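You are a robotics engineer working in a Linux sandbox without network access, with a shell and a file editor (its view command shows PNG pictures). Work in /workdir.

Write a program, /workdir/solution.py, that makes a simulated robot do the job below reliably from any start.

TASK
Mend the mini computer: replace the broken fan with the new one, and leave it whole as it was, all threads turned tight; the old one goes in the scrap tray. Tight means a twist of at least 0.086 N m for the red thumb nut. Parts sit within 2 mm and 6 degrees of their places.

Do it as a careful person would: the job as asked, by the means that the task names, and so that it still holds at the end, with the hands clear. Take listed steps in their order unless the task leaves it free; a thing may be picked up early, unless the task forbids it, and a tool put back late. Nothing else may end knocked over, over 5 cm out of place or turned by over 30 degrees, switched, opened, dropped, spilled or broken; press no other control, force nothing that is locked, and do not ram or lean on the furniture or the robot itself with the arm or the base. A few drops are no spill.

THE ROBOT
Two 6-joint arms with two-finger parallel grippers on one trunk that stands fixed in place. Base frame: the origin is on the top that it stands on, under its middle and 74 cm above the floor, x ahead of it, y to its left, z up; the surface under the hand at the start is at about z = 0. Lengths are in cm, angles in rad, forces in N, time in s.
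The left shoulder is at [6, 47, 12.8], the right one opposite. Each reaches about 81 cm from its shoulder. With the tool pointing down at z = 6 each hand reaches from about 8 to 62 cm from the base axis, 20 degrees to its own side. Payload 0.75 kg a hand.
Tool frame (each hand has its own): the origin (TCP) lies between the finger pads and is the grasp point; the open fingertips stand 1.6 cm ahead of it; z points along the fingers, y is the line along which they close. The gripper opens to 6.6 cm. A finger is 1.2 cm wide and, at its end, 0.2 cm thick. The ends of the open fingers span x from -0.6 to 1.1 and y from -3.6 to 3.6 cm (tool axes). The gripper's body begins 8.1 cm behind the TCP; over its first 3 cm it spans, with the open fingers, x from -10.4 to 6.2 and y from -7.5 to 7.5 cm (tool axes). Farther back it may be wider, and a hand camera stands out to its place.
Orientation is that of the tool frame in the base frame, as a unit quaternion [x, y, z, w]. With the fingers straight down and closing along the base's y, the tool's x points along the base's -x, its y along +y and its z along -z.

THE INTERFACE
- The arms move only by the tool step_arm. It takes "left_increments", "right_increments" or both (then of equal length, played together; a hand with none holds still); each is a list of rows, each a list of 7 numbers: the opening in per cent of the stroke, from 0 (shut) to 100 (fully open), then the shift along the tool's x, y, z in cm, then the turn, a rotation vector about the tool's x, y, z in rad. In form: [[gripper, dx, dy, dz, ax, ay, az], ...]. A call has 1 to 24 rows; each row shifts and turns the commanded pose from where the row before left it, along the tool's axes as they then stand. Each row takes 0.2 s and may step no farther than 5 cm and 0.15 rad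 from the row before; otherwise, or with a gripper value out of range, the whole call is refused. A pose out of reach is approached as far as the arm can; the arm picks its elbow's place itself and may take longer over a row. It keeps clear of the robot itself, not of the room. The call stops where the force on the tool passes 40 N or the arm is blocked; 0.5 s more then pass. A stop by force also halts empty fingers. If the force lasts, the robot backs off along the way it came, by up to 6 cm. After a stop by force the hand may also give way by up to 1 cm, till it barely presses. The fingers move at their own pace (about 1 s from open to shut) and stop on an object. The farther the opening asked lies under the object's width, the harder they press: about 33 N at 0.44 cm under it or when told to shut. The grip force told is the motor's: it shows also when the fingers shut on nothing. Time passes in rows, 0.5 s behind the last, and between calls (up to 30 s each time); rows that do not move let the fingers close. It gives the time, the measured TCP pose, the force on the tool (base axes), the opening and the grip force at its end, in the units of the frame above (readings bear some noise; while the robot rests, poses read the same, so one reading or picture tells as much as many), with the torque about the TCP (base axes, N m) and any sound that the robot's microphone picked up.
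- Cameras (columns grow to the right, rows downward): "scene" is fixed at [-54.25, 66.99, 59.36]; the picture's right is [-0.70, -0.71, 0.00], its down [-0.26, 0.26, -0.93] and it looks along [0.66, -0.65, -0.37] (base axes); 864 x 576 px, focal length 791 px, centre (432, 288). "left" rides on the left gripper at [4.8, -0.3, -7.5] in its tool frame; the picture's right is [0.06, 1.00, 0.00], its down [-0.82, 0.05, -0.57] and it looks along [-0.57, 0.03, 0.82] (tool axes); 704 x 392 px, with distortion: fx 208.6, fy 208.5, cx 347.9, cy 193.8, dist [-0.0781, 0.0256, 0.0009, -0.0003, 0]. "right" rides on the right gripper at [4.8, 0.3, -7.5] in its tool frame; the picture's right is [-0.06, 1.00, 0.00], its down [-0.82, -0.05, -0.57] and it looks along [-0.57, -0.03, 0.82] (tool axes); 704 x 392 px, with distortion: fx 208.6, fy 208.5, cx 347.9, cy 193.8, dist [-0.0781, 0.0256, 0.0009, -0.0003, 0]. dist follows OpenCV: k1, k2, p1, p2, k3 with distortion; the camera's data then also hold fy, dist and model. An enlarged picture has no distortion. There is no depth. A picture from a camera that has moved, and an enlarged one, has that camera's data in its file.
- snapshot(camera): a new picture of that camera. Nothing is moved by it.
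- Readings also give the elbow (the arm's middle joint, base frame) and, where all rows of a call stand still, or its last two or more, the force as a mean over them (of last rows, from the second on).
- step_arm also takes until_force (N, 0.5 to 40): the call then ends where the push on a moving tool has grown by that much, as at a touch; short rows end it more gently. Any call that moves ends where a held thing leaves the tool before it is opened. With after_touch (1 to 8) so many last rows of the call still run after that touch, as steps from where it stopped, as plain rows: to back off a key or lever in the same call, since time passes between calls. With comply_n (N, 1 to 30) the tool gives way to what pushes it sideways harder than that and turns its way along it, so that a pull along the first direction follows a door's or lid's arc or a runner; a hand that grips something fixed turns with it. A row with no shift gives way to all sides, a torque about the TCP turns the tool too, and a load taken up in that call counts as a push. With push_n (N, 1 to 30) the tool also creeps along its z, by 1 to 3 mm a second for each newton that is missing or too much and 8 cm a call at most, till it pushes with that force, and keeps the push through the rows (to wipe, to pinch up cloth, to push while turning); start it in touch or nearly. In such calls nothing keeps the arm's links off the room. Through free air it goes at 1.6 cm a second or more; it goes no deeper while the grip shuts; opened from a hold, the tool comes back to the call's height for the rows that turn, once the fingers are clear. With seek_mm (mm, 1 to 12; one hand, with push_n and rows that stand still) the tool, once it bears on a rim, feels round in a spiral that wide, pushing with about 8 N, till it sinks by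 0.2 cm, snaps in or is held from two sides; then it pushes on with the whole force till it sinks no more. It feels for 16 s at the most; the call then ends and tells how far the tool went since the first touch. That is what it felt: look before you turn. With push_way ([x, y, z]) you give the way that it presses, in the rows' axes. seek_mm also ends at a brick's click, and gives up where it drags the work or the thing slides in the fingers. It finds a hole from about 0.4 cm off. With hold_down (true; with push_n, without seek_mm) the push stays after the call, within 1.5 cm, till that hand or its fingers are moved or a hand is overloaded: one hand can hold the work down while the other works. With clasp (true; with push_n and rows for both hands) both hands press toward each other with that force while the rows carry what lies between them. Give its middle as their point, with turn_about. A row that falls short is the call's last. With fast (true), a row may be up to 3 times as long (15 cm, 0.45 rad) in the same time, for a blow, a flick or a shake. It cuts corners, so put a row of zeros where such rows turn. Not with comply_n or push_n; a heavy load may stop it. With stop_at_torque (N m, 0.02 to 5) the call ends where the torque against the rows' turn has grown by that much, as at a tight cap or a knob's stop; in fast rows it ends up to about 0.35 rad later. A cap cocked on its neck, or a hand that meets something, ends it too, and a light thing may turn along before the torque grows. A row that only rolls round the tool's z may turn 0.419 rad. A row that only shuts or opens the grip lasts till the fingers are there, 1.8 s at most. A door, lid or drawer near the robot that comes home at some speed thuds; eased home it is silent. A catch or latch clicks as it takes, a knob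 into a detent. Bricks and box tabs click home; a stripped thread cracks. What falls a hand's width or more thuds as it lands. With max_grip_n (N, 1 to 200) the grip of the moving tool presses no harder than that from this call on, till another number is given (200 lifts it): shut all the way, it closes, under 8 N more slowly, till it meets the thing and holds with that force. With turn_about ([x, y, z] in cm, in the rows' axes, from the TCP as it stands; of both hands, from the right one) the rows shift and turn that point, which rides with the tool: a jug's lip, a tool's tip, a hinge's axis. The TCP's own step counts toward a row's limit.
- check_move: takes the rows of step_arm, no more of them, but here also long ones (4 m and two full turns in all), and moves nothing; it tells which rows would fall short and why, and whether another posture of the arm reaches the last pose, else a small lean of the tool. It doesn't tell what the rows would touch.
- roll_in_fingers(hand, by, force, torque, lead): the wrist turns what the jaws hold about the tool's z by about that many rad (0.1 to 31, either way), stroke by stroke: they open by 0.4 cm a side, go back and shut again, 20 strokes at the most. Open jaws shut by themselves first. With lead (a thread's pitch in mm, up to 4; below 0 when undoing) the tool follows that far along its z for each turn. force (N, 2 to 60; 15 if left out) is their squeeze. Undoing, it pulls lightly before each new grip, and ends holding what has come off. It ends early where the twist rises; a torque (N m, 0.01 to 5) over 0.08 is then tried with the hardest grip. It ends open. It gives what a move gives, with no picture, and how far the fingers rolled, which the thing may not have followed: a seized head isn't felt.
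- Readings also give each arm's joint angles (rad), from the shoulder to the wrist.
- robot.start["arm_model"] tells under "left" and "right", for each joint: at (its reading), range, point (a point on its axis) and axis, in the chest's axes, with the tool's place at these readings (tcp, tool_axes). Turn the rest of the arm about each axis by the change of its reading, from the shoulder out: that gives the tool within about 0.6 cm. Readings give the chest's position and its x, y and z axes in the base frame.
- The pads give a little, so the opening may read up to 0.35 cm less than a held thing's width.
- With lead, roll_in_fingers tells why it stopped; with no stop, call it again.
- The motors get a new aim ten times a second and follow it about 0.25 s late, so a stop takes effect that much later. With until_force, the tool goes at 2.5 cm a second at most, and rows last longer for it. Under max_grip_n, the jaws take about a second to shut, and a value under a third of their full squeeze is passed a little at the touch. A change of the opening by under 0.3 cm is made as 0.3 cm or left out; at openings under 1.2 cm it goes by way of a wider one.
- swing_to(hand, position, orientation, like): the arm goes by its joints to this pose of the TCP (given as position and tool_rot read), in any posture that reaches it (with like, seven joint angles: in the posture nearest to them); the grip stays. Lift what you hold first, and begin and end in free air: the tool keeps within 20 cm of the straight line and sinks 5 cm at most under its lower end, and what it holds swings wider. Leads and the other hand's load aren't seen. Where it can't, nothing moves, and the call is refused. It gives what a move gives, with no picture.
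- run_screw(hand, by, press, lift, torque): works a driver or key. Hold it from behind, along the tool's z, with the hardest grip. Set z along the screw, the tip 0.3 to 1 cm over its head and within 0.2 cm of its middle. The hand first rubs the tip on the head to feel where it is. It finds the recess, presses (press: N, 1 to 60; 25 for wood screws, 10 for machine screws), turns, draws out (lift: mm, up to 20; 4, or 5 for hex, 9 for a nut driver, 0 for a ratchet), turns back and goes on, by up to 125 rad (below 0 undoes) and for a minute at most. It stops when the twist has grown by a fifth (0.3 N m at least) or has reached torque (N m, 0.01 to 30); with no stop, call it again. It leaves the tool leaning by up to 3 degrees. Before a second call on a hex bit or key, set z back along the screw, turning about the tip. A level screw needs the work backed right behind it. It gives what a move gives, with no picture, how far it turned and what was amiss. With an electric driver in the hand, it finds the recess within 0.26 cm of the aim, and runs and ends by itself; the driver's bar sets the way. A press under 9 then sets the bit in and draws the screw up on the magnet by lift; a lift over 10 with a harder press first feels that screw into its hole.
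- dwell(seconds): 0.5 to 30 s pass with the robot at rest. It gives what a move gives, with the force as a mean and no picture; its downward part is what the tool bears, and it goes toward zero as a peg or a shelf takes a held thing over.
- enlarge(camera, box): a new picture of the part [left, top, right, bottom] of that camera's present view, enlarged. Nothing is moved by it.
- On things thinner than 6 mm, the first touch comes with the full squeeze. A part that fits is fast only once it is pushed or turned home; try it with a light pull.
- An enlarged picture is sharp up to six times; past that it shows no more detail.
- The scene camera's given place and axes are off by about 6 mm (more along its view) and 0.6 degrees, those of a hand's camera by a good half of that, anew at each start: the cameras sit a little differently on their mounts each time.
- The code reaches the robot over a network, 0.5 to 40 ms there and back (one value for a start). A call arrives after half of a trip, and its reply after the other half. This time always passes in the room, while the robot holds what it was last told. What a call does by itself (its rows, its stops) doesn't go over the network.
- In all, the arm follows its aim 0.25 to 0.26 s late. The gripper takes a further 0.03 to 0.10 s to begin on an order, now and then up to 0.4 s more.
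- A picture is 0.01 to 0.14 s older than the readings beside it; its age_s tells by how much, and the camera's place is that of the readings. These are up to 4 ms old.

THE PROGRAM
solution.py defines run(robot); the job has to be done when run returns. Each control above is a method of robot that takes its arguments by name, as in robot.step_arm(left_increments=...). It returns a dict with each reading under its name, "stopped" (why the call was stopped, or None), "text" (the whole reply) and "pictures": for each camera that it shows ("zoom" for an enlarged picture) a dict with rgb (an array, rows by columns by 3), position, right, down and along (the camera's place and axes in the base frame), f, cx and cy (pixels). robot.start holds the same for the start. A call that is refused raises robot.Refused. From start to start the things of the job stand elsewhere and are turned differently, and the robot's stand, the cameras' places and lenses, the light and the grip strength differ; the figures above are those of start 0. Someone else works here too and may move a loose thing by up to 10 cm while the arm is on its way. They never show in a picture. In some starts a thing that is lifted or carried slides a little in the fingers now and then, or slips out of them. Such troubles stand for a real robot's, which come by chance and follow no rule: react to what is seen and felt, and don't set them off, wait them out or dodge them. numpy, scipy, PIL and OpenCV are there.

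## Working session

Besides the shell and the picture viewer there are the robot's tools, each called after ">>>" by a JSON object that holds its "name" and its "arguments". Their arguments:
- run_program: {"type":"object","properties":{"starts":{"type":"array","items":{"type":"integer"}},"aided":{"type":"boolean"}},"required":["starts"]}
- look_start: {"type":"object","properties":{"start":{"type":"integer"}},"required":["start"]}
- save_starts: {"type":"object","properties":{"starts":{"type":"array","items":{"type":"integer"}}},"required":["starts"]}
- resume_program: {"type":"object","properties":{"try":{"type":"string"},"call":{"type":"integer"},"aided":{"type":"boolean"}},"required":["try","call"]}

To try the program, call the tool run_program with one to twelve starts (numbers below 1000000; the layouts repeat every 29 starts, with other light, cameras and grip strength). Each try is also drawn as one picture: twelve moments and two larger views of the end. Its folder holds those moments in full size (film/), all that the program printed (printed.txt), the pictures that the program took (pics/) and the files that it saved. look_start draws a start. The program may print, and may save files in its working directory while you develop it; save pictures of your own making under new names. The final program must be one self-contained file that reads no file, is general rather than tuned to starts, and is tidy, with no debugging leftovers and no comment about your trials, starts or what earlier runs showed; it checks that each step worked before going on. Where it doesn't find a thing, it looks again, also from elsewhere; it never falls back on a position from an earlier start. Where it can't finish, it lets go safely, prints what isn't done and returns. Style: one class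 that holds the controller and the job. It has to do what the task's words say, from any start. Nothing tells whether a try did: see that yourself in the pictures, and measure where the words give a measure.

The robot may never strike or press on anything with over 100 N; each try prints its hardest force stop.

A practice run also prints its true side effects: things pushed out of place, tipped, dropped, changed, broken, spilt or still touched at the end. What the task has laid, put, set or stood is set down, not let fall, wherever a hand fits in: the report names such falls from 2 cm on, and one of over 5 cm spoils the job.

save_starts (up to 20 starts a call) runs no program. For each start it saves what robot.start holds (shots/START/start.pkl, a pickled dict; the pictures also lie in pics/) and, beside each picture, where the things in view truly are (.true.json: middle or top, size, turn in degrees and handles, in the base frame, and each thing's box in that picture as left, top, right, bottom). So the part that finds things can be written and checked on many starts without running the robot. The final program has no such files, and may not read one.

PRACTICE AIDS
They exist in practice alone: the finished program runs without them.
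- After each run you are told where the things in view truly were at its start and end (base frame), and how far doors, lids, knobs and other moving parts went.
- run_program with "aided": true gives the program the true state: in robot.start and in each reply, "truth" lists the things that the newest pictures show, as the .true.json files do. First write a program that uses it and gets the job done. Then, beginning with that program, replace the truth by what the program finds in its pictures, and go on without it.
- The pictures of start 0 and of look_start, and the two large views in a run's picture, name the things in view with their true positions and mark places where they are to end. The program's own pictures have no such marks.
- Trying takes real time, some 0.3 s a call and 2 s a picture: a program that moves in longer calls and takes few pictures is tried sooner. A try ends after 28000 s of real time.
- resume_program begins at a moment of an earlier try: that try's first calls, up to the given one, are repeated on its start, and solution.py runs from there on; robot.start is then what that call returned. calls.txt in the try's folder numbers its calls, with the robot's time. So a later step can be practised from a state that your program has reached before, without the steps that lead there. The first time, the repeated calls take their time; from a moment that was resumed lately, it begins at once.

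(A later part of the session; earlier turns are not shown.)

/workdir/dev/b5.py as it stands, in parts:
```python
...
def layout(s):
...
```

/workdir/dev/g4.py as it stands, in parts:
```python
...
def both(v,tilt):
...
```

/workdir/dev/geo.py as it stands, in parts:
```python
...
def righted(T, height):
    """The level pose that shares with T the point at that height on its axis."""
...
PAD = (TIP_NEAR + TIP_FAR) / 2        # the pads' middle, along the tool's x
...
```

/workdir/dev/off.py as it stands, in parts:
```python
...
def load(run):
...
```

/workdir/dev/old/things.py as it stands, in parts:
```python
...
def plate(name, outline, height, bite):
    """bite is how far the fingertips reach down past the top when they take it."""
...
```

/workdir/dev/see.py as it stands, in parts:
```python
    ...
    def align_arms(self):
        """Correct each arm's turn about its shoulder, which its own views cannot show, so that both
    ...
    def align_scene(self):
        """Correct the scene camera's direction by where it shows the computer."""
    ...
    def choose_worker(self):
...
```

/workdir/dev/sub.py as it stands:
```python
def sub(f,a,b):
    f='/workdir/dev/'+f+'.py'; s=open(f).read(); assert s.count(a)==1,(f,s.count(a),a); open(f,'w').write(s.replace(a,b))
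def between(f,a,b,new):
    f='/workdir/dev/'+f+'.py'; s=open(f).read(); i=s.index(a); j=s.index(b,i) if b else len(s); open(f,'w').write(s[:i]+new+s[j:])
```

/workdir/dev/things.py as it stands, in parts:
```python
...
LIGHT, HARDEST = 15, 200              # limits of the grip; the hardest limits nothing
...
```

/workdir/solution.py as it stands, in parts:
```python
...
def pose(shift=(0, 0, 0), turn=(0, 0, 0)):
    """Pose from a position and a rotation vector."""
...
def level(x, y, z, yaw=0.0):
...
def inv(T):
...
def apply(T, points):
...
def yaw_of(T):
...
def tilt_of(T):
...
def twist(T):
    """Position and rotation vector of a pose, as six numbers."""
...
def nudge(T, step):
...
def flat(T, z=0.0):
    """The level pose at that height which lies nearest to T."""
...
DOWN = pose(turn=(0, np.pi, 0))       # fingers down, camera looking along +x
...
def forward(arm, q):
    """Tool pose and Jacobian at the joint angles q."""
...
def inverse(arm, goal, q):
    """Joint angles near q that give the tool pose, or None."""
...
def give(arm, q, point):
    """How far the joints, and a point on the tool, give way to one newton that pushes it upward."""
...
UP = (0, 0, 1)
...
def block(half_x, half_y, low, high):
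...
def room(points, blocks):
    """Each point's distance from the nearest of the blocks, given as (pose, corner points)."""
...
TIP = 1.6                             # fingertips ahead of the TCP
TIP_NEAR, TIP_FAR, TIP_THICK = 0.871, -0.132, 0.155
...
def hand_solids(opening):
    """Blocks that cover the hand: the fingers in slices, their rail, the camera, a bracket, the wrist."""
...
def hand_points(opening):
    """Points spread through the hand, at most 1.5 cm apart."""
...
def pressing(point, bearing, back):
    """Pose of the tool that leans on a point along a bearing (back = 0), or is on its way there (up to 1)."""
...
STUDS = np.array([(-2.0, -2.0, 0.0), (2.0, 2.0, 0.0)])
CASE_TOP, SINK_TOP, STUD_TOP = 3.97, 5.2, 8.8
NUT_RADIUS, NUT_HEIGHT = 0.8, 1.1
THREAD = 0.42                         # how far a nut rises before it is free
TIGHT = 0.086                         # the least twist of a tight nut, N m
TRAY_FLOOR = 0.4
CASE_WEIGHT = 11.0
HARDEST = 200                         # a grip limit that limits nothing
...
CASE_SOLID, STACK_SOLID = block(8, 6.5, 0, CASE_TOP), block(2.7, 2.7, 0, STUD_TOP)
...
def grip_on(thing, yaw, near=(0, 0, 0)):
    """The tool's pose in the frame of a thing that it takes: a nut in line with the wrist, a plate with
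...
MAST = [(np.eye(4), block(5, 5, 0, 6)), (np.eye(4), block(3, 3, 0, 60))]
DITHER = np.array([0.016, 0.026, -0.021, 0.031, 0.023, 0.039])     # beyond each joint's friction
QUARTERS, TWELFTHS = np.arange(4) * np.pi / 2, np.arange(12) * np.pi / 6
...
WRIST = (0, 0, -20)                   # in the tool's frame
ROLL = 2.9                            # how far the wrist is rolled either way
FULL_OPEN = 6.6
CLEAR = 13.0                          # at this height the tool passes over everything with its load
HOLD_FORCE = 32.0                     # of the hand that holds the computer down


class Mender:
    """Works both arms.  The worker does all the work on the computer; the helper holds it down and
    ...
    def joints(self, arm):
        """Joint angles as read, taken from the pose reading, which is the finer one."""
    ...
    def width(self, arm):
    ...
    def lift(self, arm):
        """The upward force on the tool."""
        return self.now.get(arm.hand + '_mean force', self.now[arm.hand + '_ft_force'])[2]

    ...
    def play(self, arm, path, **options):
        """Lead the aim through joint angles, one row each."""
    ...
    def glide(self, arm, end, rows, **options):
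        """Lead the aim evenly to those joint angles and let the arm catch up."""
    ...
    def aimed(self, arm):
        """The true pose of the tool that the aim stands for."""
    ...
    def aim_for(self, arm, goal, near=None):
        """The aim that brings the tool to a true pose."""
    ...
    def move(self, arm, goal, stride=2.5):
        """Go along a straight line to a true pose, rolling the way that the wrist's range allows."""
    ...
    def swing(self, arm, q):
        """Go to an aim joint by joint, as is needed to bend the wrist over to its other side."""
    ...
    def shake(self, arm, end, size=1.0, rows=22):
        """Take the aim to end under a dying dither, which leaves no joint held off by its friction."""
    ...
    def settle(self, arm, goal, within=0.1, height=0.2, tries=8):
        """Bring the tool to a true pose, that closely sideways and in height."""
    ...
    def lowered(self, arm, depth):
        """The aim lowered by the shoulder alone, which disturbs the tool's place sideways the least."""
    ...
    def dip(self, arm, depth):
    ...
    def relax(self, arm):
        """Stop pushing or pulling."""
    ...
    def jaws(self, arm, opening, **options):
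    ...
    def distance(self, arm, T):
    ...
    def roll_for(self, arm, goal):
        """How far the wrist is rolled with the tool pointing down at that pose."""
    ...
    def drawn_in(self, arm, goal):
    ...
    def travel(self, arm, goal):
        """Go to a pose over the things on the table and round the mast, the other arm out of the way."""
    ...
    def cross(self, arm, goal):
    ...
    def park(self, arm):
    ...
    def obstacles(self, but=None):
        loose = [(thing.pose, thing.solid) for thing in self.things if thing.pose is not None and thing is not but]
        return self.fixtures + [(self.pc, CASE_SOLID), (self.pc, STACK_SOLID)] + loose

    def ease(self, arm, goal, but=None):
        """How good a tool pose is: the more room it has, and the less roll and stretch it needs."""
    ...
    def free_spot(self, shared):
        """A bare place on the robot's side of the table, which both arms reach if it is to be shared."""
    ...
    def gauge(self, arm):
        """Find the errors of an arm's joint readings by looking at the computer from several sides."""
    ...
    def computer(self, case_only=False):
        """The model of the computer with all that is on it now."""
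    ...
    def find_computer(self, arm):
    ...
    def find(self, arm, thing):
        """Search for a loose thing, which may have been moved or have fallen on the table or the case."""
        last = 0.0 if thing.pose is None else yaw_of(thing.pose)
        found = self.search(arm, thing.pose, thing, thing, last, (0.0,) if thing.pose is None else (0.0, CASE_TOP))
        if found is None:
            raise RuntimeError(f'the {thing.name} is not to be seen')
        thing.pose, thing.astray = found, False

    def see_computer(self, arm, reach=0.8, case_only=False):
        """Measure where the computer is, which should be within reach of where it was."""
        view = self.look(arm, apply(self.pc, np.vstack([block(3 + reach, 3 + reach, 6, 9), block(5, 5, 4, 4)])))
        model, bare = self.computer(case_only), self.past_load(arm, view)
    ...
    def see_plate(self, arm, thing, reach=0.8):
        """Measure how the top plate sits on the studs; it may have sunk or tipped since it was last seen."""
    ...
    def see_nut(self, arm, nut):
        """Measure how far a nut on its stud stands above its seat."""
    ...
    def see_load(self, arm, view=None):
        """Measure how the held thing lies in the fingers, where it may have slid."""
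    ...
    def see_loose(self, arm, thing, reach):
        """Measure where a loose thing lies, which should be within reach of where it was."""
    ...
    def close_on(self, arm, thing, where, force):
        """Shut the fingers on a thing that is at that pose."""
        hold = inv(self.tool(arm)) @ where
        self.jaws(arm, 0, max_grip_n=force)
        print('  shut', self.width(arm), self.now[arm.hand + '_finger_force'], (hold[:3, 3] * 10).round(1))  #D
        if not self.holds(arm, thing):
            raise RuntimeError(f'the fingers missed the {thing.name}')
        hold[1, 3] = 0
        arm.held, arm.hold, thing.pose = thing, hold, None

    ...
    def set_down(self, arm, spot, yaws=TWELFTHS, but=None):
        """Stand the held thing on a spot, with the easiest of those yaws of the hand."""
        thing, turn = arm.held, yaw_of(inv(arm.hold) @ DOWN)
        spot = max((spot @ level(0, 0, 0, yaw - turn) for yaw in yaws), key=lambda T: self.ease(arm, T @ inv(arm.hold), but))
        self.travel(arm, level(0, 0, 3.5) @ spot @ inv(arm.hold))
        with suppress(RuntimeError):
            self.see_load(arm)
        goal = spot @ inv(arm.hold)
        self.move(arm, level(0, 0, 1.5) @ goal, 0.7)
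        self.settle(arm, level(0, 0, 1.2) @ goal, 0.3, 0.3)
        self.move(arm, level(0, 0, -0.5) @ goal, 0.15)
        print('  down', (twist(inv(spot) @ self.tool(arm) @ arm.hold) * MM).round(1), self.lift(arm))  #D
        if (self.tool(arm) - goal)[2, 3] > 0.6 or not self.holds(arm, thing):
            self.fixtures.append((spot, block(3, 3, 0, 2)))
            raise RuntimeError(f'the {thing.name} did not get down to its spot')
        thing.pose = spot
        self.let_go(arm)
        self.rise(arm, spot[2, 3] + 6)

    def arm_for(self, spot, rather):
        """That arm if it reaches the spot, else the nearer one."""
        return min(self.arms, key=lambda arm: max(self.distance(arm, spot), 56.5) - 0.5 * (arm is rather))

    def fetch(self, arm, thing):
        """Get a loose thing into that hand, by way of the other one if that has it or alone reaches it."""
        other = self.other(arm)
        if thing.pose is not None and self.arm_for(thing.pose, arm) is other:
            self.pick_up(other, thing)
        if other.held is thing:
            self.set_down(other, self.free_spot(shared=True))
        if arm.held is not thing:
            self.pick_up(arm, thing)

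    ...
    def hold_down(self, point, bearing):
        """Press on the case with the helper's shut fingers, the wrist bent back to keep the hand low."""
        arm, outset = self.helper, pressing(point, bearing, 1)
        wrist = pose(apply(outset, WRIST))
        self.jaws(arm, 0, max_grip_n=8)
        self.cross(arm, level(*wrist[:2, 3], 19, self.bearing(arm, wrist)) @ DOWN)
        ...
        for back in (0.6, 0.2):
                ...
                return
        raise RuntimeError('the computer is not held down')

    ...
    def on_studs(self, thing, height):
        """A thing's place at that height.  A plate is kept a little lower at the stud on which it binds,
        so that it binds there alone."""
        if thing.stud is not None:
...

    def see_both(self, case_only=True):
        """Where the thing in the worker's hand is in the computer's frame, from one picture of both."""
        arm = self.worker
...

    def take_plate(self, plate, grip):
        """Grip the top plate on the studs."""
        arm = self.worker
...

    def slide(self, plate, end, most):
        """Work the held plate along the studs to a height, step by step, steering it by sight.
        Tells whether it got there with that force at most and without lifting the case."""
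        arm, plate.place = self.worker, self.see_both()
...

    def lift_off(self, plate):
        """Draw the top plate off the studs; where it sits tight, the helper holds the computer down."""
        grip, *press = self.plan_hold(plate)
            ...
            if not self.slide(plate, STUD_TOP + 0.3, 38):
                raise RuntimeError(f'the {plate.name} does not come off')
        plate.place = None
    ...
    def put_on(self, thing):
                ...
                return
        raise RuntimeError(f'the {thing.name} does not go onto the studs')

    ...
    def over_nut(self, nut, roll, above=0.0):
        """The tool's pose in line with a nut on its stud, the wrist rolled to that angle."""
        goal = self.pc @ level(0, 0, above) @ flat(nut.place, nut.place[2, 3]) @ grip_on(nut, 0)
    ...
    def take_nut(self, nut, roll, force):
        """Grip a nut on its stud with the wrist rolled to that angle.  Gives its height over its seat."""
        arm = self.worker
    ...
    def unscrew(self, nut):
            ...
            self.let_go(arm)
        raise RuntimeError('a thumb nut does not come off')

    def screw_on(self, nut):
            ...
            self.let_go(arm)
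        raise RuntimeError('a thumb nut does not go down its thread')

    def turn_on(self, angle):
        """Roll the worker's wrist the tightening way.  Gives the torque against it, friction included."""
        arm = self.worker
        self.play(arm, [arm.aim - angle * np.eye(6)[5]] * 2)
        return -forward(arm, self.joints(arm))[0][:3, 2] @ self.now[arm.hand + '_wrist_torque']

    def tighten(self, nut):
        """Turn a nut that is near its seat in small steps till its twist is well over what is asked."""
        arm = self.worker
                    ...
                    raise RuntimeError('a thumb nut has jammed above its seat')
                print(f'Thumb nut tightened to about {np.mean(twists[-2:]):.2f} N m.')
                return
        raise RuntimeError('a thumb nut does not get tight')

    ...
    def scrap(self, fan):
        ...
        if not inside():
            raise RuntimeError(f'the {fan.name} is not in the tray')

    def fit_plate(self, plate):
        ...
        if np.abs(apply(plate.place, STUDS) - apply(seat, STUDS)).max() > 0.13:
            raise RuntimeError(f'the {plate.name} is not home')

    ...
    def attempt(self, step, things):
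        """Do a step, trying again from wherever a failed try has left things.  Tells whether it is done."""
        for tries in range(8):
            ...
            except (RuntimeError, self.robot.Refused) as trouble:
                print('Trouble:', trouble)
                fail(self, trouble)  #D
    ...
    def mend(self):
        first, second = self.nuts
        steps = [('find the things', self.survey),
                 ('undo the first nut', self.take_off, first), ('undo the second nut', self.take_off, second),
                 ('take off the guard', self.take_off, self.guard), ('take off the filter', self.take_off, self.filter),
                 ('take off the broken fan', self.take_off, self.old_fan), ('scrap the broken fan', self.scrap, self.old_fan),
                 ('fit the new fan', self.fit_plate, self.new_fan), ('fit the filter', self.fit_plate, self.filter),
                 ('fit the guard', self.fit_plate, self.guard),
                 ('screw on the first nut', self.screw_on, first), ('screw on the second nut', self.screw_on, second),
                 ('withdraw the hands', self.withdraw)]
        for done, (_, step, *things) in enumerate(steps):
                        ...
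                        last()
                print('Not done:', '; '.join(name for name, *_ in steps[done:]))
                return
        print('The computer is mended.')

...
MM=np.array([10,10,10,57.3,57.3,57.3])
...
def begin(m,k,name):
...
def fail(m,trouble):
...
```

```bash
cd /workdir; cat > dev/job.py <<'EOF'

    # ------------------------------------------------------------ loose things
    def holds(self, arm, thing):
        return abs(self.width(arm) - thing.width + 0.1) < 0.35

    def close_on(self, arm, thing, where, force=HARDEST):
        """Shut the fingers on a thing that is at that pose."""
        hold = inv(self.tool(arm)) @ where
        self.jaws(arm, 0, max_grip_n=force)
        print('  shut', self.width(arm), self.now[arm.hand + '_finger_force'], (hold[:3, 3] * 10).round(1))  #D
        if not self.holds(arm, thing):
            raise RuntimeError(f'the fingers missed the {thing.name}')
        hold[1, 3] = 0
        arm.held, arm.hold, thing.pose = thing, hold, None

    def let_go(self, arm):
        arm.held = None
        self.jaws(arm, min(self.width(arm) + 1.3, FULL_OPEN))

    def best_grip(self, arm, thing):
        """The tool's pose in the frame of a loose thing; that for a plate to be fitted suits the computer too."""
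        if thing.stud is not None or thing is self.old_fan or arm is self.helper:
            return max((grip_on(thing, yaw) for yaw in thing.yaws),
                       key=lambda grip: self.ease(arm, thing.pose @ grip, thing))
        return max((grip_on(thing, yaw, thing.binding) for yaw in thing.yaws),
                   key=lambda grip: (self.ease(arm, thing.pose @ grip, thing) + (grip[:3, 0] @ thing.binding > 0)
                                     + self.ease(arm, self.pc @ self.seat(thing) @ grip)))

    def pick_up(self, arm, thing):
        self.jaws(arm, min(thing.width + 1.6, FULL_OPEN))
        self.travel(arm, level(0, 0, CLEAR - 2) @ thing.pose @ self.best_grip(arm, thing))
        self.see_loose(arm, thing, 3.0)
        thing.pose = righted(thing.pose, thing.height)
        grip = self.best_grip(arm, thing)
        self.travel(arm, level(0, 0, 3.5) @ thing.pose @ grip)
        self.see_loose(arm, thing, 1.0)
        self.settle(arm, level(0, 0, 1.5) @ thing.pose @ grip, 0.3, 0.3)
        self.see_loose(arm, thing, 0.5)
        self.settle(arm, thing.pose @ grip, 0.12, 0.1, 16)
        self.close_on(arm, thing, thing.pose)
        self.rise(arm, self.aimed(arm)[2, 3] + 2.5)
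        self.see_load(arm)

    def lay(self, arm, poses, but=None):
        """Set the held thing down at the easiest of those poses."""
        thing = arm.held
        spot = max(poses, key=lambda T: self.ease(arm, T @ inv(arm.hold), but))
        self.travel(arm, level(0, 0, 3.5) @ spot @ inv(arm.hold))
        with suppress(RuntimeError):
            self.see_load(arm)
        goal = spot @ inv(arm.hold)
        self.move(arm, level(0, 0, 1.5) @ goal, 0.7)
        self.settle(arm, level(0, 0, 1.2) @ goal, 0.3, 0.3)
        self.move(arm, level(0, 0, -0.4) @ goal, 0.15)
        for _ in range(3):
            if (self.tool(arm) - goal)[2, 3] > 0.25:
                self.dip(arm, 0.4)
        print('  down', (twist(inv(spot) @ self.tool(arm) @ arm.hold) * MM).round(1), self.lift(arm))  #D
        if (self.tool(arm) - goal)[2, 3] > 0.6 or not self.holds(arm, thing):
            self.fixtures.append((spot, block(3, 3, 0, 2)))
            raise RuntimeError(f'the {thing.name} did not get down to its spot')
        vars(thing).update(thing.shapes[0], pose=flat(spot, spot[2, 3] * (not thing.lying)))
        self.let_go(arm)
        self.rise(arm, spot[2, 3] + 6)

    def set_down(self, arm, shared=False):
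        """Stand the held thing on a free spot of the table.  A nut that is held on its side is tipped,
        the camera underneath, so far that it falls onto its end."""
        thing, spot = arm.held, self.free_spot(shared)
        if not thing.lying:
            return self.lay(arm, [spot @ level(0, 0, 0, yaw) for yaw in TWELFTHS])
        tipped = pose(turn=(0, -0.87, 0)) @ level(NUT_HEIGHT / 2, 0, 0, np.pi * (arm.hold[0, 0] > 0))
        self.lay(arm, [spot @ level(0, 0, 0, self.bearing(arm, spot) + side * turn) @ tipped
                       for side in (1, -1) for turn in (1.1, 1.4, 1.7, 2.0)])

    def arm_for(self, spot, rather):
        """That arm if it reaches the spot, else the nearer one."""
        return min(self.arms, key=lambda arm: max(self.distance(arm, spot), 56.5) - 0.5 * (arm is rather))

    def fetch(self, arm, thing):
        """Get a loose thing into that hand, by way of the other one if that has it or alone reaches it."""
        other = self.other(arm)
        if thing.pose is not None and self.arm_for(thing.pose, arm) is other:
            self.pick_up(other, thing)
        if other.held is thing:
            self.set_down(other, shared=True)
        if arm.held is not thing:
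            self.pick_up(arm, thing)

    # ------------------------------------------------------------ holding the computer down
    def plan_hold(self, plate):
        """Choose the worker's grip on a plate together with the point, bearing and roll at which the helper
        presses on the case: clear of everything, and so that a pull on the plate cannot tip the case."""
        spots = np.array([(x, y, CASE_TOP) for x, y in product(np.arange(-4.8, 4.9, 0.6), repeat=2)
                          if max(abs(x), abs(y)) > 3.5])
        edge = CASE_SOLID.max(0)[:2]
        pull = np.min([((CASE_WEIGHT + HOLD_FORCE) * edge - s * HOLD_FORCE * spots[:, :2])
                       / (edge - s * plate.binding[:2]) for s in (1, -1)], (0, 2))
        spots, pull = apply(self.pc, spots[pull > 20]), pull[pull > 20]
        grips = [grip_on(plate, yaw, plate.binding) for yaw in QUARTERS]
        tools = [self.pc @ plate.place @ grip for grip in grips]
        swept = [np.vstack([solid, solid - (0, 0, 8)]) for solid in hand_solids(5.5)]
        hand, best = hand_points(0), (-np.inf,)
        doubt = 0.07 * np.linalg.norm(hand - (PAD, 0, TIP), axis=1)
        for spin, roll in product(np.arange(-0.8, 0.81, 0.2), (0, 0.5, -0.5)):
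            bearing = self.bearing(self.helper, self.pc) + spin
            path = np.array([apply(pressing((0, 0, 0), bearing, roll, back), hand) for back in (0, 0.4, 1)])
            fixed = np.array([self.room_over_case(path + spot, doubt > 0.35) for spot in spots])
            for k, (grip, tool) in product(np.nonzero(fixed > 0.2)[0], zip(grips, tools)):
                bound = 0.5 * min(pull[k], 28) + 0.05 * pull[k] - abs(spin) - abs(roll) + self.ease(self.worker, tool)
                if bound + 10 * min(fixed[k], 0.8) + 1.5 > best[0]:
                    gap = min(fixed[k], (room(path + spots[k], [(tool, solid) for solid in swept]) - doubt).min())
                    merit = bound + 10 * min(gap, 0.8) + min(gap, 1.5)
                    if merit > best[0]:
                        best = (merit, grip, spots[k], bearing, roll)
                        note = (apply(inv(self.pc), spots[k]).round(1), 'spin', round(spin, 1), 'roll', roll, 'gap', round(gap, 2), 'fixed', fixed[k].round(2), 'pull', pull[k].round(1), round(yaw_of(grip @ DOWN), 2), round(self.roll_for(self.worker, tool), 2))  #D
        if len(best) == 1:
            raise RuntimeError('there is no room to hold the computer down')
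        print('  plan', *note)  #D
        return best[1:]

    def room_over_case(self, points, body):
        """The room that points of the pressing hand have; only those of its body must clear the case.
        Whatever stands behind the computer is given a wide berth."""
        case, *others = self.obstacles()
        behind = apply(self.pc, CASE_SOLID)[:, 0].max() + 2 + 0.5 * points[..., 2] - points[..., 0]
        return min(room(points[:, body], [case]).min(), room(points, others).min(), room(points, MAST).min() - 4,
                   behind.min())

    def hold_down(self, *press):
        """Press on the case with the helper's shut fingers, the wrist bent back to keep the hand low."""
        arm, point, outset = self.helper, press[0], pressing(*press, 1)
        wrist = pose(apply(outset, WRIST))
        self.jaws(arm, 0, max_grip_n=8)
        self.cross(arm, level(*wrist[:2, 3], 19, self.bearing(arm, wrist)) @ DOWN)
        arm.parked, self.way_back = False, [arm.aim]
        self.swing(arm, self.aim_for(arm, outset, np.r_[arm.aim[:3], 0, -0.8, 0]))
        for back in (0.6, 0.2):
            self.way_back.append(arm.aim)
            self.move(arm, pressing(*press, back), 1.0)
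        self.settle(arm, pressing(*press, 0.15), 0.25, 0.3)
        self.way_back.append(arm.aim)
        goal, force = level(0, 0, -0.4) @ pressing(*press, 0), 0.0
        self.move(arm, goal, 0.3)
        for _ in range(14):
            goal[:2, 3] -= 0.7 * (apply(self.tool(arm), (TIP_NEAR, 0, TIP)) - point)[:2]
            force += np.clip(HOLD_FORCE - self.lift(arm), 2, 5)
            q = self.aim_for(arm, goal)
            self.glide(arm, q - force * give(arm, q, point)[0], 3)
            print('  press', (apply(self.tool(arm), (TIP_NEAR, 0, TIP)) - point).round(2), self.now[arm.hand + '_ft_force'], self.lift(arm))  #D
            if self.lift(arm) > HOLD_FORCE - 1.5 or np.linalg.norm(self.now[arm.hand + '_ft_force']) > HOLD_FORCE + 1.5:
                return
        raise RuntimeError('the computer is not held down')

    def let_up(self):
        while len(self.way_back) > 1:
            self.glide(self.helper, self.way_back.pop(), 10)
        if self.way_back:
            self.swing(self.helper, self.way_back[0])
            self.way_back = []

    # ------------------------------------------------------------ on the studs
    def on_studs(self, thing, height):
        """A thing's place at that height.  A plate is kept a little lower at the stud on which it binds,
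        so that it binds there alone."""
        if thing.stud is not None:
            return level(*thing.stud[:2], height)
        tip = 0.028 * np.clip((height - self.seat(thing)[2, 3]) / 0.8, 0, 1)
        pivot = thing.binding + (0, 0, thing.height / 2)
        return pose(pivot + (0, 0, height), tip * np.cross(UP, thing.binding) / np.hypot(2, 2)) @ pose(-pivot)

    def see_both(self):
        """Where the thing in the worker's hand is in the computer's frame, from one picture of both."""
        arm = self.worker
        view = self.see_computer(arm, case_only=arm.held.place is not None)
        self.see_load(arm, view)
        return inv(arm.mount @ view.computer) @ arm.hold

    def take_plate(self, plate, grip):
        """Grip the top plate on the studs."""
        arm = self.worker
        self.jaws(arm, FULL_OPEN)
        self.travel(arm, level(0, 0, STUD_TOP + 1 - plate.place[2, 3]) @ self.pc @ plate.place @ grip)
        self.see_plate(arm, plate, 1.5)
        self.move(arm, level(0, 0, 0.8) @ self.pc @ plate.place @ grip, 0.5)
        self.settle(arm, level(0, 0, 0.5) @ self.pc @ plate.place @ grip, 0.2, 0.2)
        self.see_plate(arm, plate)
        self.settle(arm, self.pc @ plate.place @ grip, 0.1, 0.07, 16)
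        self.close_on(arm, plate, self.pc @ plate.place)

    def slide(self, plate, end, most):
        """Work the held plate along the studs to a height, step by step, steering it by sight.
        Tells whether it got there with that force at most and without lifting the case."""
        arm, plate.place = self.worker, self.see_both()
        rest, holds = self.pc, [arm.hold] * 2
        way, fix, pull = np.sign(end - self.seat(plate)[2, 3] - 0.1), np.zeros(6), 0.0
        for _ in range(40):
            height = apply(plate.place, plate.binding)[2]
            if way * (end - height) < 0.04:
                return True
            lifted = tilt_of(inv(rest) @ self.pc) > 0.03 or (self.pc - rest)[2, 3] > 0.3
            if lifted or max(-way * self.lift(arm), way * pull / 1.7) > most:
                return False
            height = max(height + 0.4 * way, self.seat(plate)[2, 3] - 0.15)
            goal = self.pc @ self.on_studs(plate, height) @ inv(arm.hold)
            q = self.aim_for(arm, nudge(goal, fix))
            turns, soft = give(arm, q, apply(self.pc, plate.binding + (0, 0, height)))
            self.shake(arm, q + turns * pull, 0.5, 8)
            miss = twist(inv(goal) @ self.tool(arm))
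            fix -= miss * (0.5, 0.5, 0, 0.5, 0.5, 0.5)
            pull += miss[2] / soft
            plate.place = self.see_both()
            holds.append(arm.hold)
            print('  slide', round(pull, 1), 'lift', self.lift(arm), 'studs', apply(plate.place, STUDS)[:, 2].round(2), (twist(plate.place) * MM).round(1), 'miss', (miss * MM).round(1), 'pivot', (twist(inv(holds[0]) @ arm.hold) * MM).round(1), 'case', (twist(inv(rest) @ self.pc) * MM).round(1))  #D
            # Where the plate keeps tipping in the fingers, the other stud holds it back.
            if all(way * (inv(a) @ b)[2, :3] @ plate.binding > 0.05 for a, b in zip(holds[-3:], holds[-2:])):
                plate.binding = -plate.binding
                raise RuntimeError(f'the {plate.name} binds on the other stud')
            if tilt_of(inv(holds[0]) @ arm.hold) > 0.17:
                raise RuntimeError(f'the {plate.name} has tipped in the fingers')
        return False

    def lift_off(self, plate):
        """Draw the top plate off the studs; where it sits tight, the helper holds the computer down."""
        grip, *press = self.plan_hold(plate)
        self.take_plate(plate, grip)
        if plate is self.old_fan or not self.slide(plate, STUD_TOP + 0.3, 7):
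            self.relax(self.worker)
            self.hold_down(*press)
            if not self.slide(plate, STUD_TOP + 0.3, 32):
                raise RuntimeError(f'the {plate.name} does not come off')
        plate.place = None
        self.rise(self.worker, CLEAR)
        self.let_up()

    def put_on(self, thing):
        """Bring the held thing over the studs and let their tips into it, hunting about where it is blocked."""
        arm = self.worker
        holes, depth = (STUDS, 0.06) if thing.stud is None else (np.zeros((1, 3)), 0.15)
        if thing.stud is not None:
            arm.hold = arm.hold @ level(0, 0, 0, yaw_of(self.pc @ inv(arm.hold) @ DOWN) - self.bearing(arm, self.pc))

        def tool_at(height):
            return self.pc @ self.on_studs(thing, height) @ inv(arm.hold)
        self.travel(arm, tool_at(STUD_TOP + 3) @ pose((-3.5, 0, 0)))
        self.see_computer(arm, 1.5)
        for outward, sideways in HUNT:
            self.move(arm, self.drawn_in(arm, tool_at(STUD_TOP + 1.2)), 0.7)
            self.settle(arm, tool_at(STUD_TOP + 0.7), 0.15, 0.25)
            self.see_both()
            aside = pose(apply(level(0, 0, 0, self.bearing(arm, self.pc)), (outward, sideways, 0)))
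            q = self.aim_for(arm, aside @ tool_at(STUD_TOP)) + arm.offset
            q[1] += 0.45 / forward(arm, q)[1][2, 1]
            self.settle(arm, forward(arm, q)[0], 0.06, 0.2, 20)
            self.dip(arm, 1.3)
            self.shake(arm, self.lowered(arm, -0.3), 0.5, 8)
            place = self.see_both()
            off = apply(place, holes) - apply(self.on_studs(thing, STUD_TOP), holes)
            print('  dipped', (off * 10).round(1).tolist(), self.lift(arm))  #D
            if off[:, 2].min() < -depth and np.hypot(off[:, 0], off[:, 1]).max() < 0.15:
                thing.place = place
                return
        raise RuntimeError(f'the {thing.name} does not go onto the studs')

    # ------------------------------------------------------------ the nuts
    def over_nut(self, nut, roll, above=0.0):
        """The tool's pose in line with a nut on its stud, the wrist rolled to that angle."""
        goal = self.pc @ level(*nut.stud[:2], nut.place[2, 3] + above) @ grip_on(nut, 0) @ pose((PAD, 0, 0))
        return goal @ level(0, 0, 0, self.aim_for(self.worker, goal)[5] - roll)

    def approach_nut(self, nut):
        arm = self.worker
        arm.held = None
        self.jaws(arm, nut.width + 1.3)
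        self.travel(arm, self.over_nut(nut, 0, 2.5))
        self.see_computer(arm, 1.5)
        self.settle(arm, self.over_nut(nut, 0, 1.4), 0.25, 0.3)

    def take_nut(self, nut, roll, force):
        """Grip a nut on its stud with the wrist rolled to that angle.  Gives its height over its seat."""
        arm = self.worker
        self.roll(arm, roll)
        rise = self.see_nut(arm, nut)
        goal = self.over_nut(nut, roll)
        miss = twist(inv(goal) @ self.tool(arm))
        if np.hypot(*miss[:2]) > 0.09 or abs(miss[2]) > 0.18:
            self.settle(arm, goal, 0.1, 0.18)
        self.close_on(arm, nut, self.pc @ nut.place, force)
        return rise

    def unscrew(self, nut):
        arm = self.worker
        self.approach_nut(nut)
        for stroke in range(14):
            rise = self.take_nut(nut, -ROLL, LIGHT if stroke else HARDEST)
            self.roll(arm, ROLL)
            if rise > THREAD - 0.09:
                before = self.tool(arm)[2, 3]
                self.dip(arm, -1.6)
                print('  pull', round(self.tool(arm)[2, 3] - before, 2), self.lift(arm))  #D
                if self.tool(arm)[2, 3] > before + 0.6:
                    nut.place = None
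                    self.rise(arm, CLEAR)
                    self.see_load(arm)
                    return
                self.dip(arm, 1.6)
            self.let_go(arm)
        raise RuntimeError('a thumb nut does not come off')

    def run_down(self, nut):
        """Spin a nut down its thread with a light grip till it is near its seat."""
        arm = self.worker
        for _ in range(12):
            if self.take_nut(nut, ROLL, LIGHT) < 0.11:
                return self.let_go(arm)
            self.dip(arm, 0.4)
            self.roll(arm, -ROLL)
            self.dip(arm, -0.4)
            self.let_go(arm)
        raise RuntimeError('a thumb nut does not go down its thread')

    def turn_on(self, angle):
        """Roll the worker's wrist the tightening way.  Gives the torque against it, friction included."""
        arm = self.worker
        self.play(arm, [arm.aim - angle * np.eye(6)[5]] * 2)
        return -forward(arm, self.joints(arm))[0][:3, 2] @ self.now[arm.hand + '_wrist_torque']

    def tighten(self, nut):
        """Turn a nut that is near its seat in small steps till its twist is well over what is asked."""
        arm = self.worker
        self.roll(arm, ROLL)
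        friction = np.mean([self.turn_on(0.12) for _ in range(10)][1:])
        print('  friction', round(friction, 3))  #D
        for _ in range(4):
            self.take_nut(nut, ROLL, HARDEST)
            twists, tight = [0.0], False
            while arm.aim[5] > 0.25 - ROLL and not tight:
                twists.append(self.turn_on(0.08 if twists[-1] > 0.05 else 0.25) - friction)
                tight = np.mean(twists[-2:]) > 1.9 * TIGHT or min(twists[-7:]) > 1.2 * TIGHT
            print('  twists', np.round(twists, 2), self.width(arm))  #D
            self.let_go(arm)
            if tight and self.see_nut(arm, nut) < 0.16:
                print(f'Thumb nut tightened to about {np.mean(twists[-2:]):.2f} N m.')
                return
            if tight:
                self.unscrew(nut)
                raise RuntimeError('a thumb nut had jammed above its seat')
        raise RuntimeError('a thumb nut does not get tight')

    # ------------------------------------------------------------ the steps
    def survey(self):
        if self.pc is None:
            self.find_computer()
        for arm in (self.helper, self.worker):
            if arm.pc is None:
                self.gauge(arm)
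        self.align_arms()
        self.pc = self.worker.pc
        self.choose_worker()
        self.align_scene()
        for thing in (self.tray, self.new_fan):
            if thing.pose is None:
                self.find(self.helper, thing)

    def take_off(self, thing):
        """Take the top thing off the studs and stand it on the table."""
        if thing.place is not None:
            (self.lift_off if thing.stud is None else self.unscrew)(thing)
            self.set_down(self.worker)

    def scrap(self, fan):
        """Take the fan off the studs and lay it in the tray."""
        def inside():
            return fan.pose is not None and (np.abs(apply(inv(self.tray.pose), fan.pose[:3, 3])) < (2.7, 3.7, 1.3)).all()
        if inside():
            return
        if fan.place is not None:
            self.lift_off(fan)
        arm = self.arm_for(self.tray.pose, self.worker)
        self.fetch(arm, fan)
        self.travel(arm, level(*self.tray.pose[:2, 3], 22, self.bearing(arm, self.tray.pose)) @ level(3.5, 0, 0) @ DOWN)
        self.see_loose(arm, self.tray, 3.0)
        turn = yaw_of(inv(arm.hold) @ DOWN)
        self.lay(arm, [flat(self.tray.pose, TRAY_FLOOR) @ level(0, 0, 0, yaw - turn) for yaw in (0, np.pi)], self.tray)
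        self.rise(arm, 20)
        self.see_loose(arm, fan, 1.0)
        self.see_loose(arm, self.tray, 1.0)
        if not inside():
            raise RuntimeError(f'the {fan.name} is not in the tray')

    def fit_plate(self, plate):
        arm, seat = self.worker, self.seat(plate)
        if plate.place is None:
            self.fetch(arm, plate)
            self.put_on(plate)
        else:
            self.take_plate(plate, max((grip_on(plate, yaw, plate.binding) for yaw in QUARTERS),
                                       key=lambda grip: self.ease(arm, self.pc @ plate.place @ grip)))
        if not self.slide(plate, seat[2, 3], 32) and apply(plate.place, STUDS)[:, 2].min() > STUD_TOP - 0.15:
            plate.place = None
            raise RuntimeError(f'the {plate.name} does not go down the studs')
        self.relax(arm)
        self.let_go(arm)
        self.rise(arm, 11)
        self.see_plate(arm, plate)
        off = apply(plate.place, STUDS) - apply(seat, STUDS)
        if np.abs(off).max() > 0.14:
            plate.binding = STUDS[off[:, 2].argmax()] if np.ptp(off[:, 2]) > 0.1 else plate.binding
            raise RuntimeError(f'the {plate.name} is not home')
        plate.place = seat

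    def screw_on(self, nut):
        arm = self.worker
        if nut.place is None:
            self.fetch(arm, nut)
            self.put_on(nut)
            self.relax(arm)
            self.let_go(arm)
        self.approach_nut(nut)
        try:
            self.run_down(nut)
        except RuntimeError as trouble:       # as when the nut meets its seat in the middle of a stroke
            print('Trouble:', trouble)
            if nut.place is None or self.lost:
                raise
            self.approach_nut(nut)
        self.tighten(nut)

    def withdraw(self):
        for arm in self.arms:
            self.park(arm)

    # ------------------------------------------------------------ the job
    def free_hands(self):
        """Stop all pushing, let go of what sits on the studs, note what has slipped out, and rise."""
        for arm in (self.worker, self.helper):
            if arm is self.helper:
                self.let_up()
            if arm.parked:
                continue
            thing = arm.held
            self.relax(arm)
            if thing is None or thing.place is not None:
                self.let_go(arm)
            elif not self.holds(arm, thing):
                thing.pose, thing.astray = flat(self.tool(arm) @ arm.hold), True
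                self.let_go(arm)
            self.rise(arm, CLEAR)

    def regain(self):
        """After a step went wrong: free the hands, look for what has been moved or dropped, and stand on
        the table what lies on its side or on the computer."""
        self.free_hands()
        if self.lost:
            self.find_computer()
        for thing in self.things:
            if thing.astray:
                self.find(self.arm_for(thing.pose, self.worker), thing)
        for arm in self.arms:
            if arm.held is not None:
                self.set_down(arm, shared=arm is self.helper or arm.held is self.old_fan)
        for thing in self.things:
            if thing.pose is not None and (thing.lying or thing.pose[2, 3] > CASE_TOP - 1):
                arm = self.arm_for(thing.pose, self.worker)
                self.pick_up(arm, thing)
                self.set_down(arm, shared=arm is self.helper)

    def attempt(self, step, things):
        """Do a step, trying again from wherever a failed try has left things.  Tells whether it is done."""
        for tries in range(8):
            try:
                if tries:
                    self.regain()
                step(*things)
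                return True
            except (RuntimeError, self.robot.Refused) as trouble:
                print('Trouble:', trouble)
                fail(self, trouble)  #D
        return False

    def give_up(self):
        """Set down what the hands hold and take them away."""
        with suppress(RuntimeError, self.robot.Refused):
            self.free_hands()
        for arm in self.arms:
            with suppress(RuntimeError, self.robot.Refused):
                if arm.held is not None:
                    self.set_down(arm, shared=arm is self.helper)
                self.park(arm)

    def mend(self):
        first, second = self.nuts
        steps = [('find the things', self.survey),
                 ('undo the first nut', self.take_off, first),
                 ('undo the second nut', self.take_off, second),
                 ('take off the guard', self.take_off, self.guard),
                 ('take off the filter', self.take_off, self.filter),
                 ('scrap the broken fan', self.scrap, self.old_fan),
                 ('fit the new fan', self.fit_plate, self.new_fan),
                 ('fit the filter', self.fit_plate, self.filter),
                 ('fit the guard', self.fit_plate, self.guard),
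                 ('screw on the first nut', self.screw_on, first),
                 ('screw on the second nut', self.screw_on, second),
                 ('withdraw the hands', self.withdraw)]
        for done, (_, step, *things) in enumerate(steps):
            if not begin(self, done, steps[done][0]): continue  #D
            if not self.attempt(step, things):
                self.give_up()
                print('Not done:', '; '.join(name for name, *_ in steps[done:]))
                return
        print('The computer is mended.')


def run(robot):
    Mender(robot).mend()
EOF
cat > /tmp/e3.py <<'EOF'
exec(open('/workdir/dev/sub.py').read())
sub('ctl',"HOLD_FORCE = 32.0                     # of the hand that holds the computer down\n","""HOLD_FORCE = 32.0                     # of the hand that holds the computer down
HUNT = 0.08 * np.array([(0, 0), (0, 0), (-1, 0), (0, 1), (0, -1), (1, 0), (-1.3, 1.3), (-1.3, -1.3), (-2, 0)])
""")
sub('ctl',"        return self.fixtures + [(self.pc, CASE_SOLID), (self.pc, STACK_SOLID)] + loose","        return [(self.pc, CASE_SOLID), (self.pc, STACK_SOLID)] + self.fixtures + loose")
sub('see','''        thing.pose, thing.astray = found, False
''','''        thing.pose, thing.astray = found, False
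        place = inv(self.pc) @ found
        if found[2, 3] > CASE_TOP and np.hypot(*(place - self.seat(thing))[:2, 3]) < 0.8:
            thing.pose, thing.place = None, place
''')
EOF
python3 /tmp/e3.py; python3 dev/mk.py; cat > dev/p3.py <<'EOF'
__name__='x'
exec(open('/workdir/dev/b5.py').read())
exec(open('/workdir/solution.py').read())
print=_print
import time
for s in map(int,sys.argv[1:] or range(29)):
    d=layout(s); st=pickle.load(open(f'/workdir/shots/{s}/start.pkl','rb'))
    m=Mender(SimpleNamespace(start=st)); P=lambda n:level(*d[n]['centre'][:2],0,np.radians(d[n]['yaw']))
    m.search=lambda *a:P('mini computer'); m.find_computer()
    m.new_fan.pose=P('new fan'); m.tray.pose=P('scrap tray') if 'scrap tray' in d else None
    for th in (*m.nuts,m.guard,m.filter):
        th.place=None; th.pose=m.free_spot(False)
    print(s,end=' ')
    t=time.process_time(); grip,*press=m.plan_hold(m.old_fan); t=time.process_time()-t
    arm=m.helper; outset=pressing(*press,1); wrist=pose(apply(outset,WRIST))
    q0=inverse(arm,level(*wrist[:2,3],19,m.bearing(arm,wrist))@DOWN,np.array([arm.aim[0],0,1.3,0,1.8,0]))
    q=inverse(arm,outset,np.r_[q0[:3],0,-.8,0]); qs=[q]
    for b in(.8,.6,.4,.2,0): qs.append(inverse(arm,pressing(*press,b),qs[-1]))
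    low=min(apply(forward(arm,q0+(q-q0)*k)[0],hand_points(0))[:,2].min() for k in np.linspace(0,1,11))
    print('      t',round(t,1),qs[0].round(1),qs[-1].round(1),'low',low.round(1),flush=True)
EOF
timeout 550 python3 dev/p3.py 0 4 12 23 | paste - - | cut -c1-220
```

```text
0   plan [ 0.6 -4.8  4. ] spin -0.0 roll 0.5 gap 1.38 fixed 1.38 pull 28.0 0.0 0.62	      t 13.7 [ 1.3 -0.3  2.7  0.1 -0.4 -0.4] [ 1.3  0.2  2.4  0.1 -0.5 -0.5] low 12.1
4   plan [ 1.8 -4.8  4. ] spin 0.2 roll 0 gap 0.88 fixed 0.88 pull 28.0 3.14 2.44	      t 16.2 [ 1.  -0.   2.4 -0.6 -0.5 -0.4] [ 1.1  0.4  2.  -0.5 -0.4 -0.3] low 12.4
12   plan [4.2 3.  4. ] spin 0.2 roll 0 gap 0.84 fixed 0.84 pull 21.0 1.57 0.37	      t 8.3 [ 1.1 -0.   2.4 -0.8 -0.6 -0.6] [ 1.2  0.4  2.1 -0.6 -0.5 -0.4] low 12.4
23   plan [-3.6  2.4  4. ] spin 0.4 roll 0.5 gap 0.24 fixed 0.24 pull 23.8 1.57 0.19	      t 8.1 [ 1.   0.2  2.  -1.4 -0.8 -1.4] [ 1.2  0.5  1.8 -1.3 -0.6 -1.4] low 12.4
```

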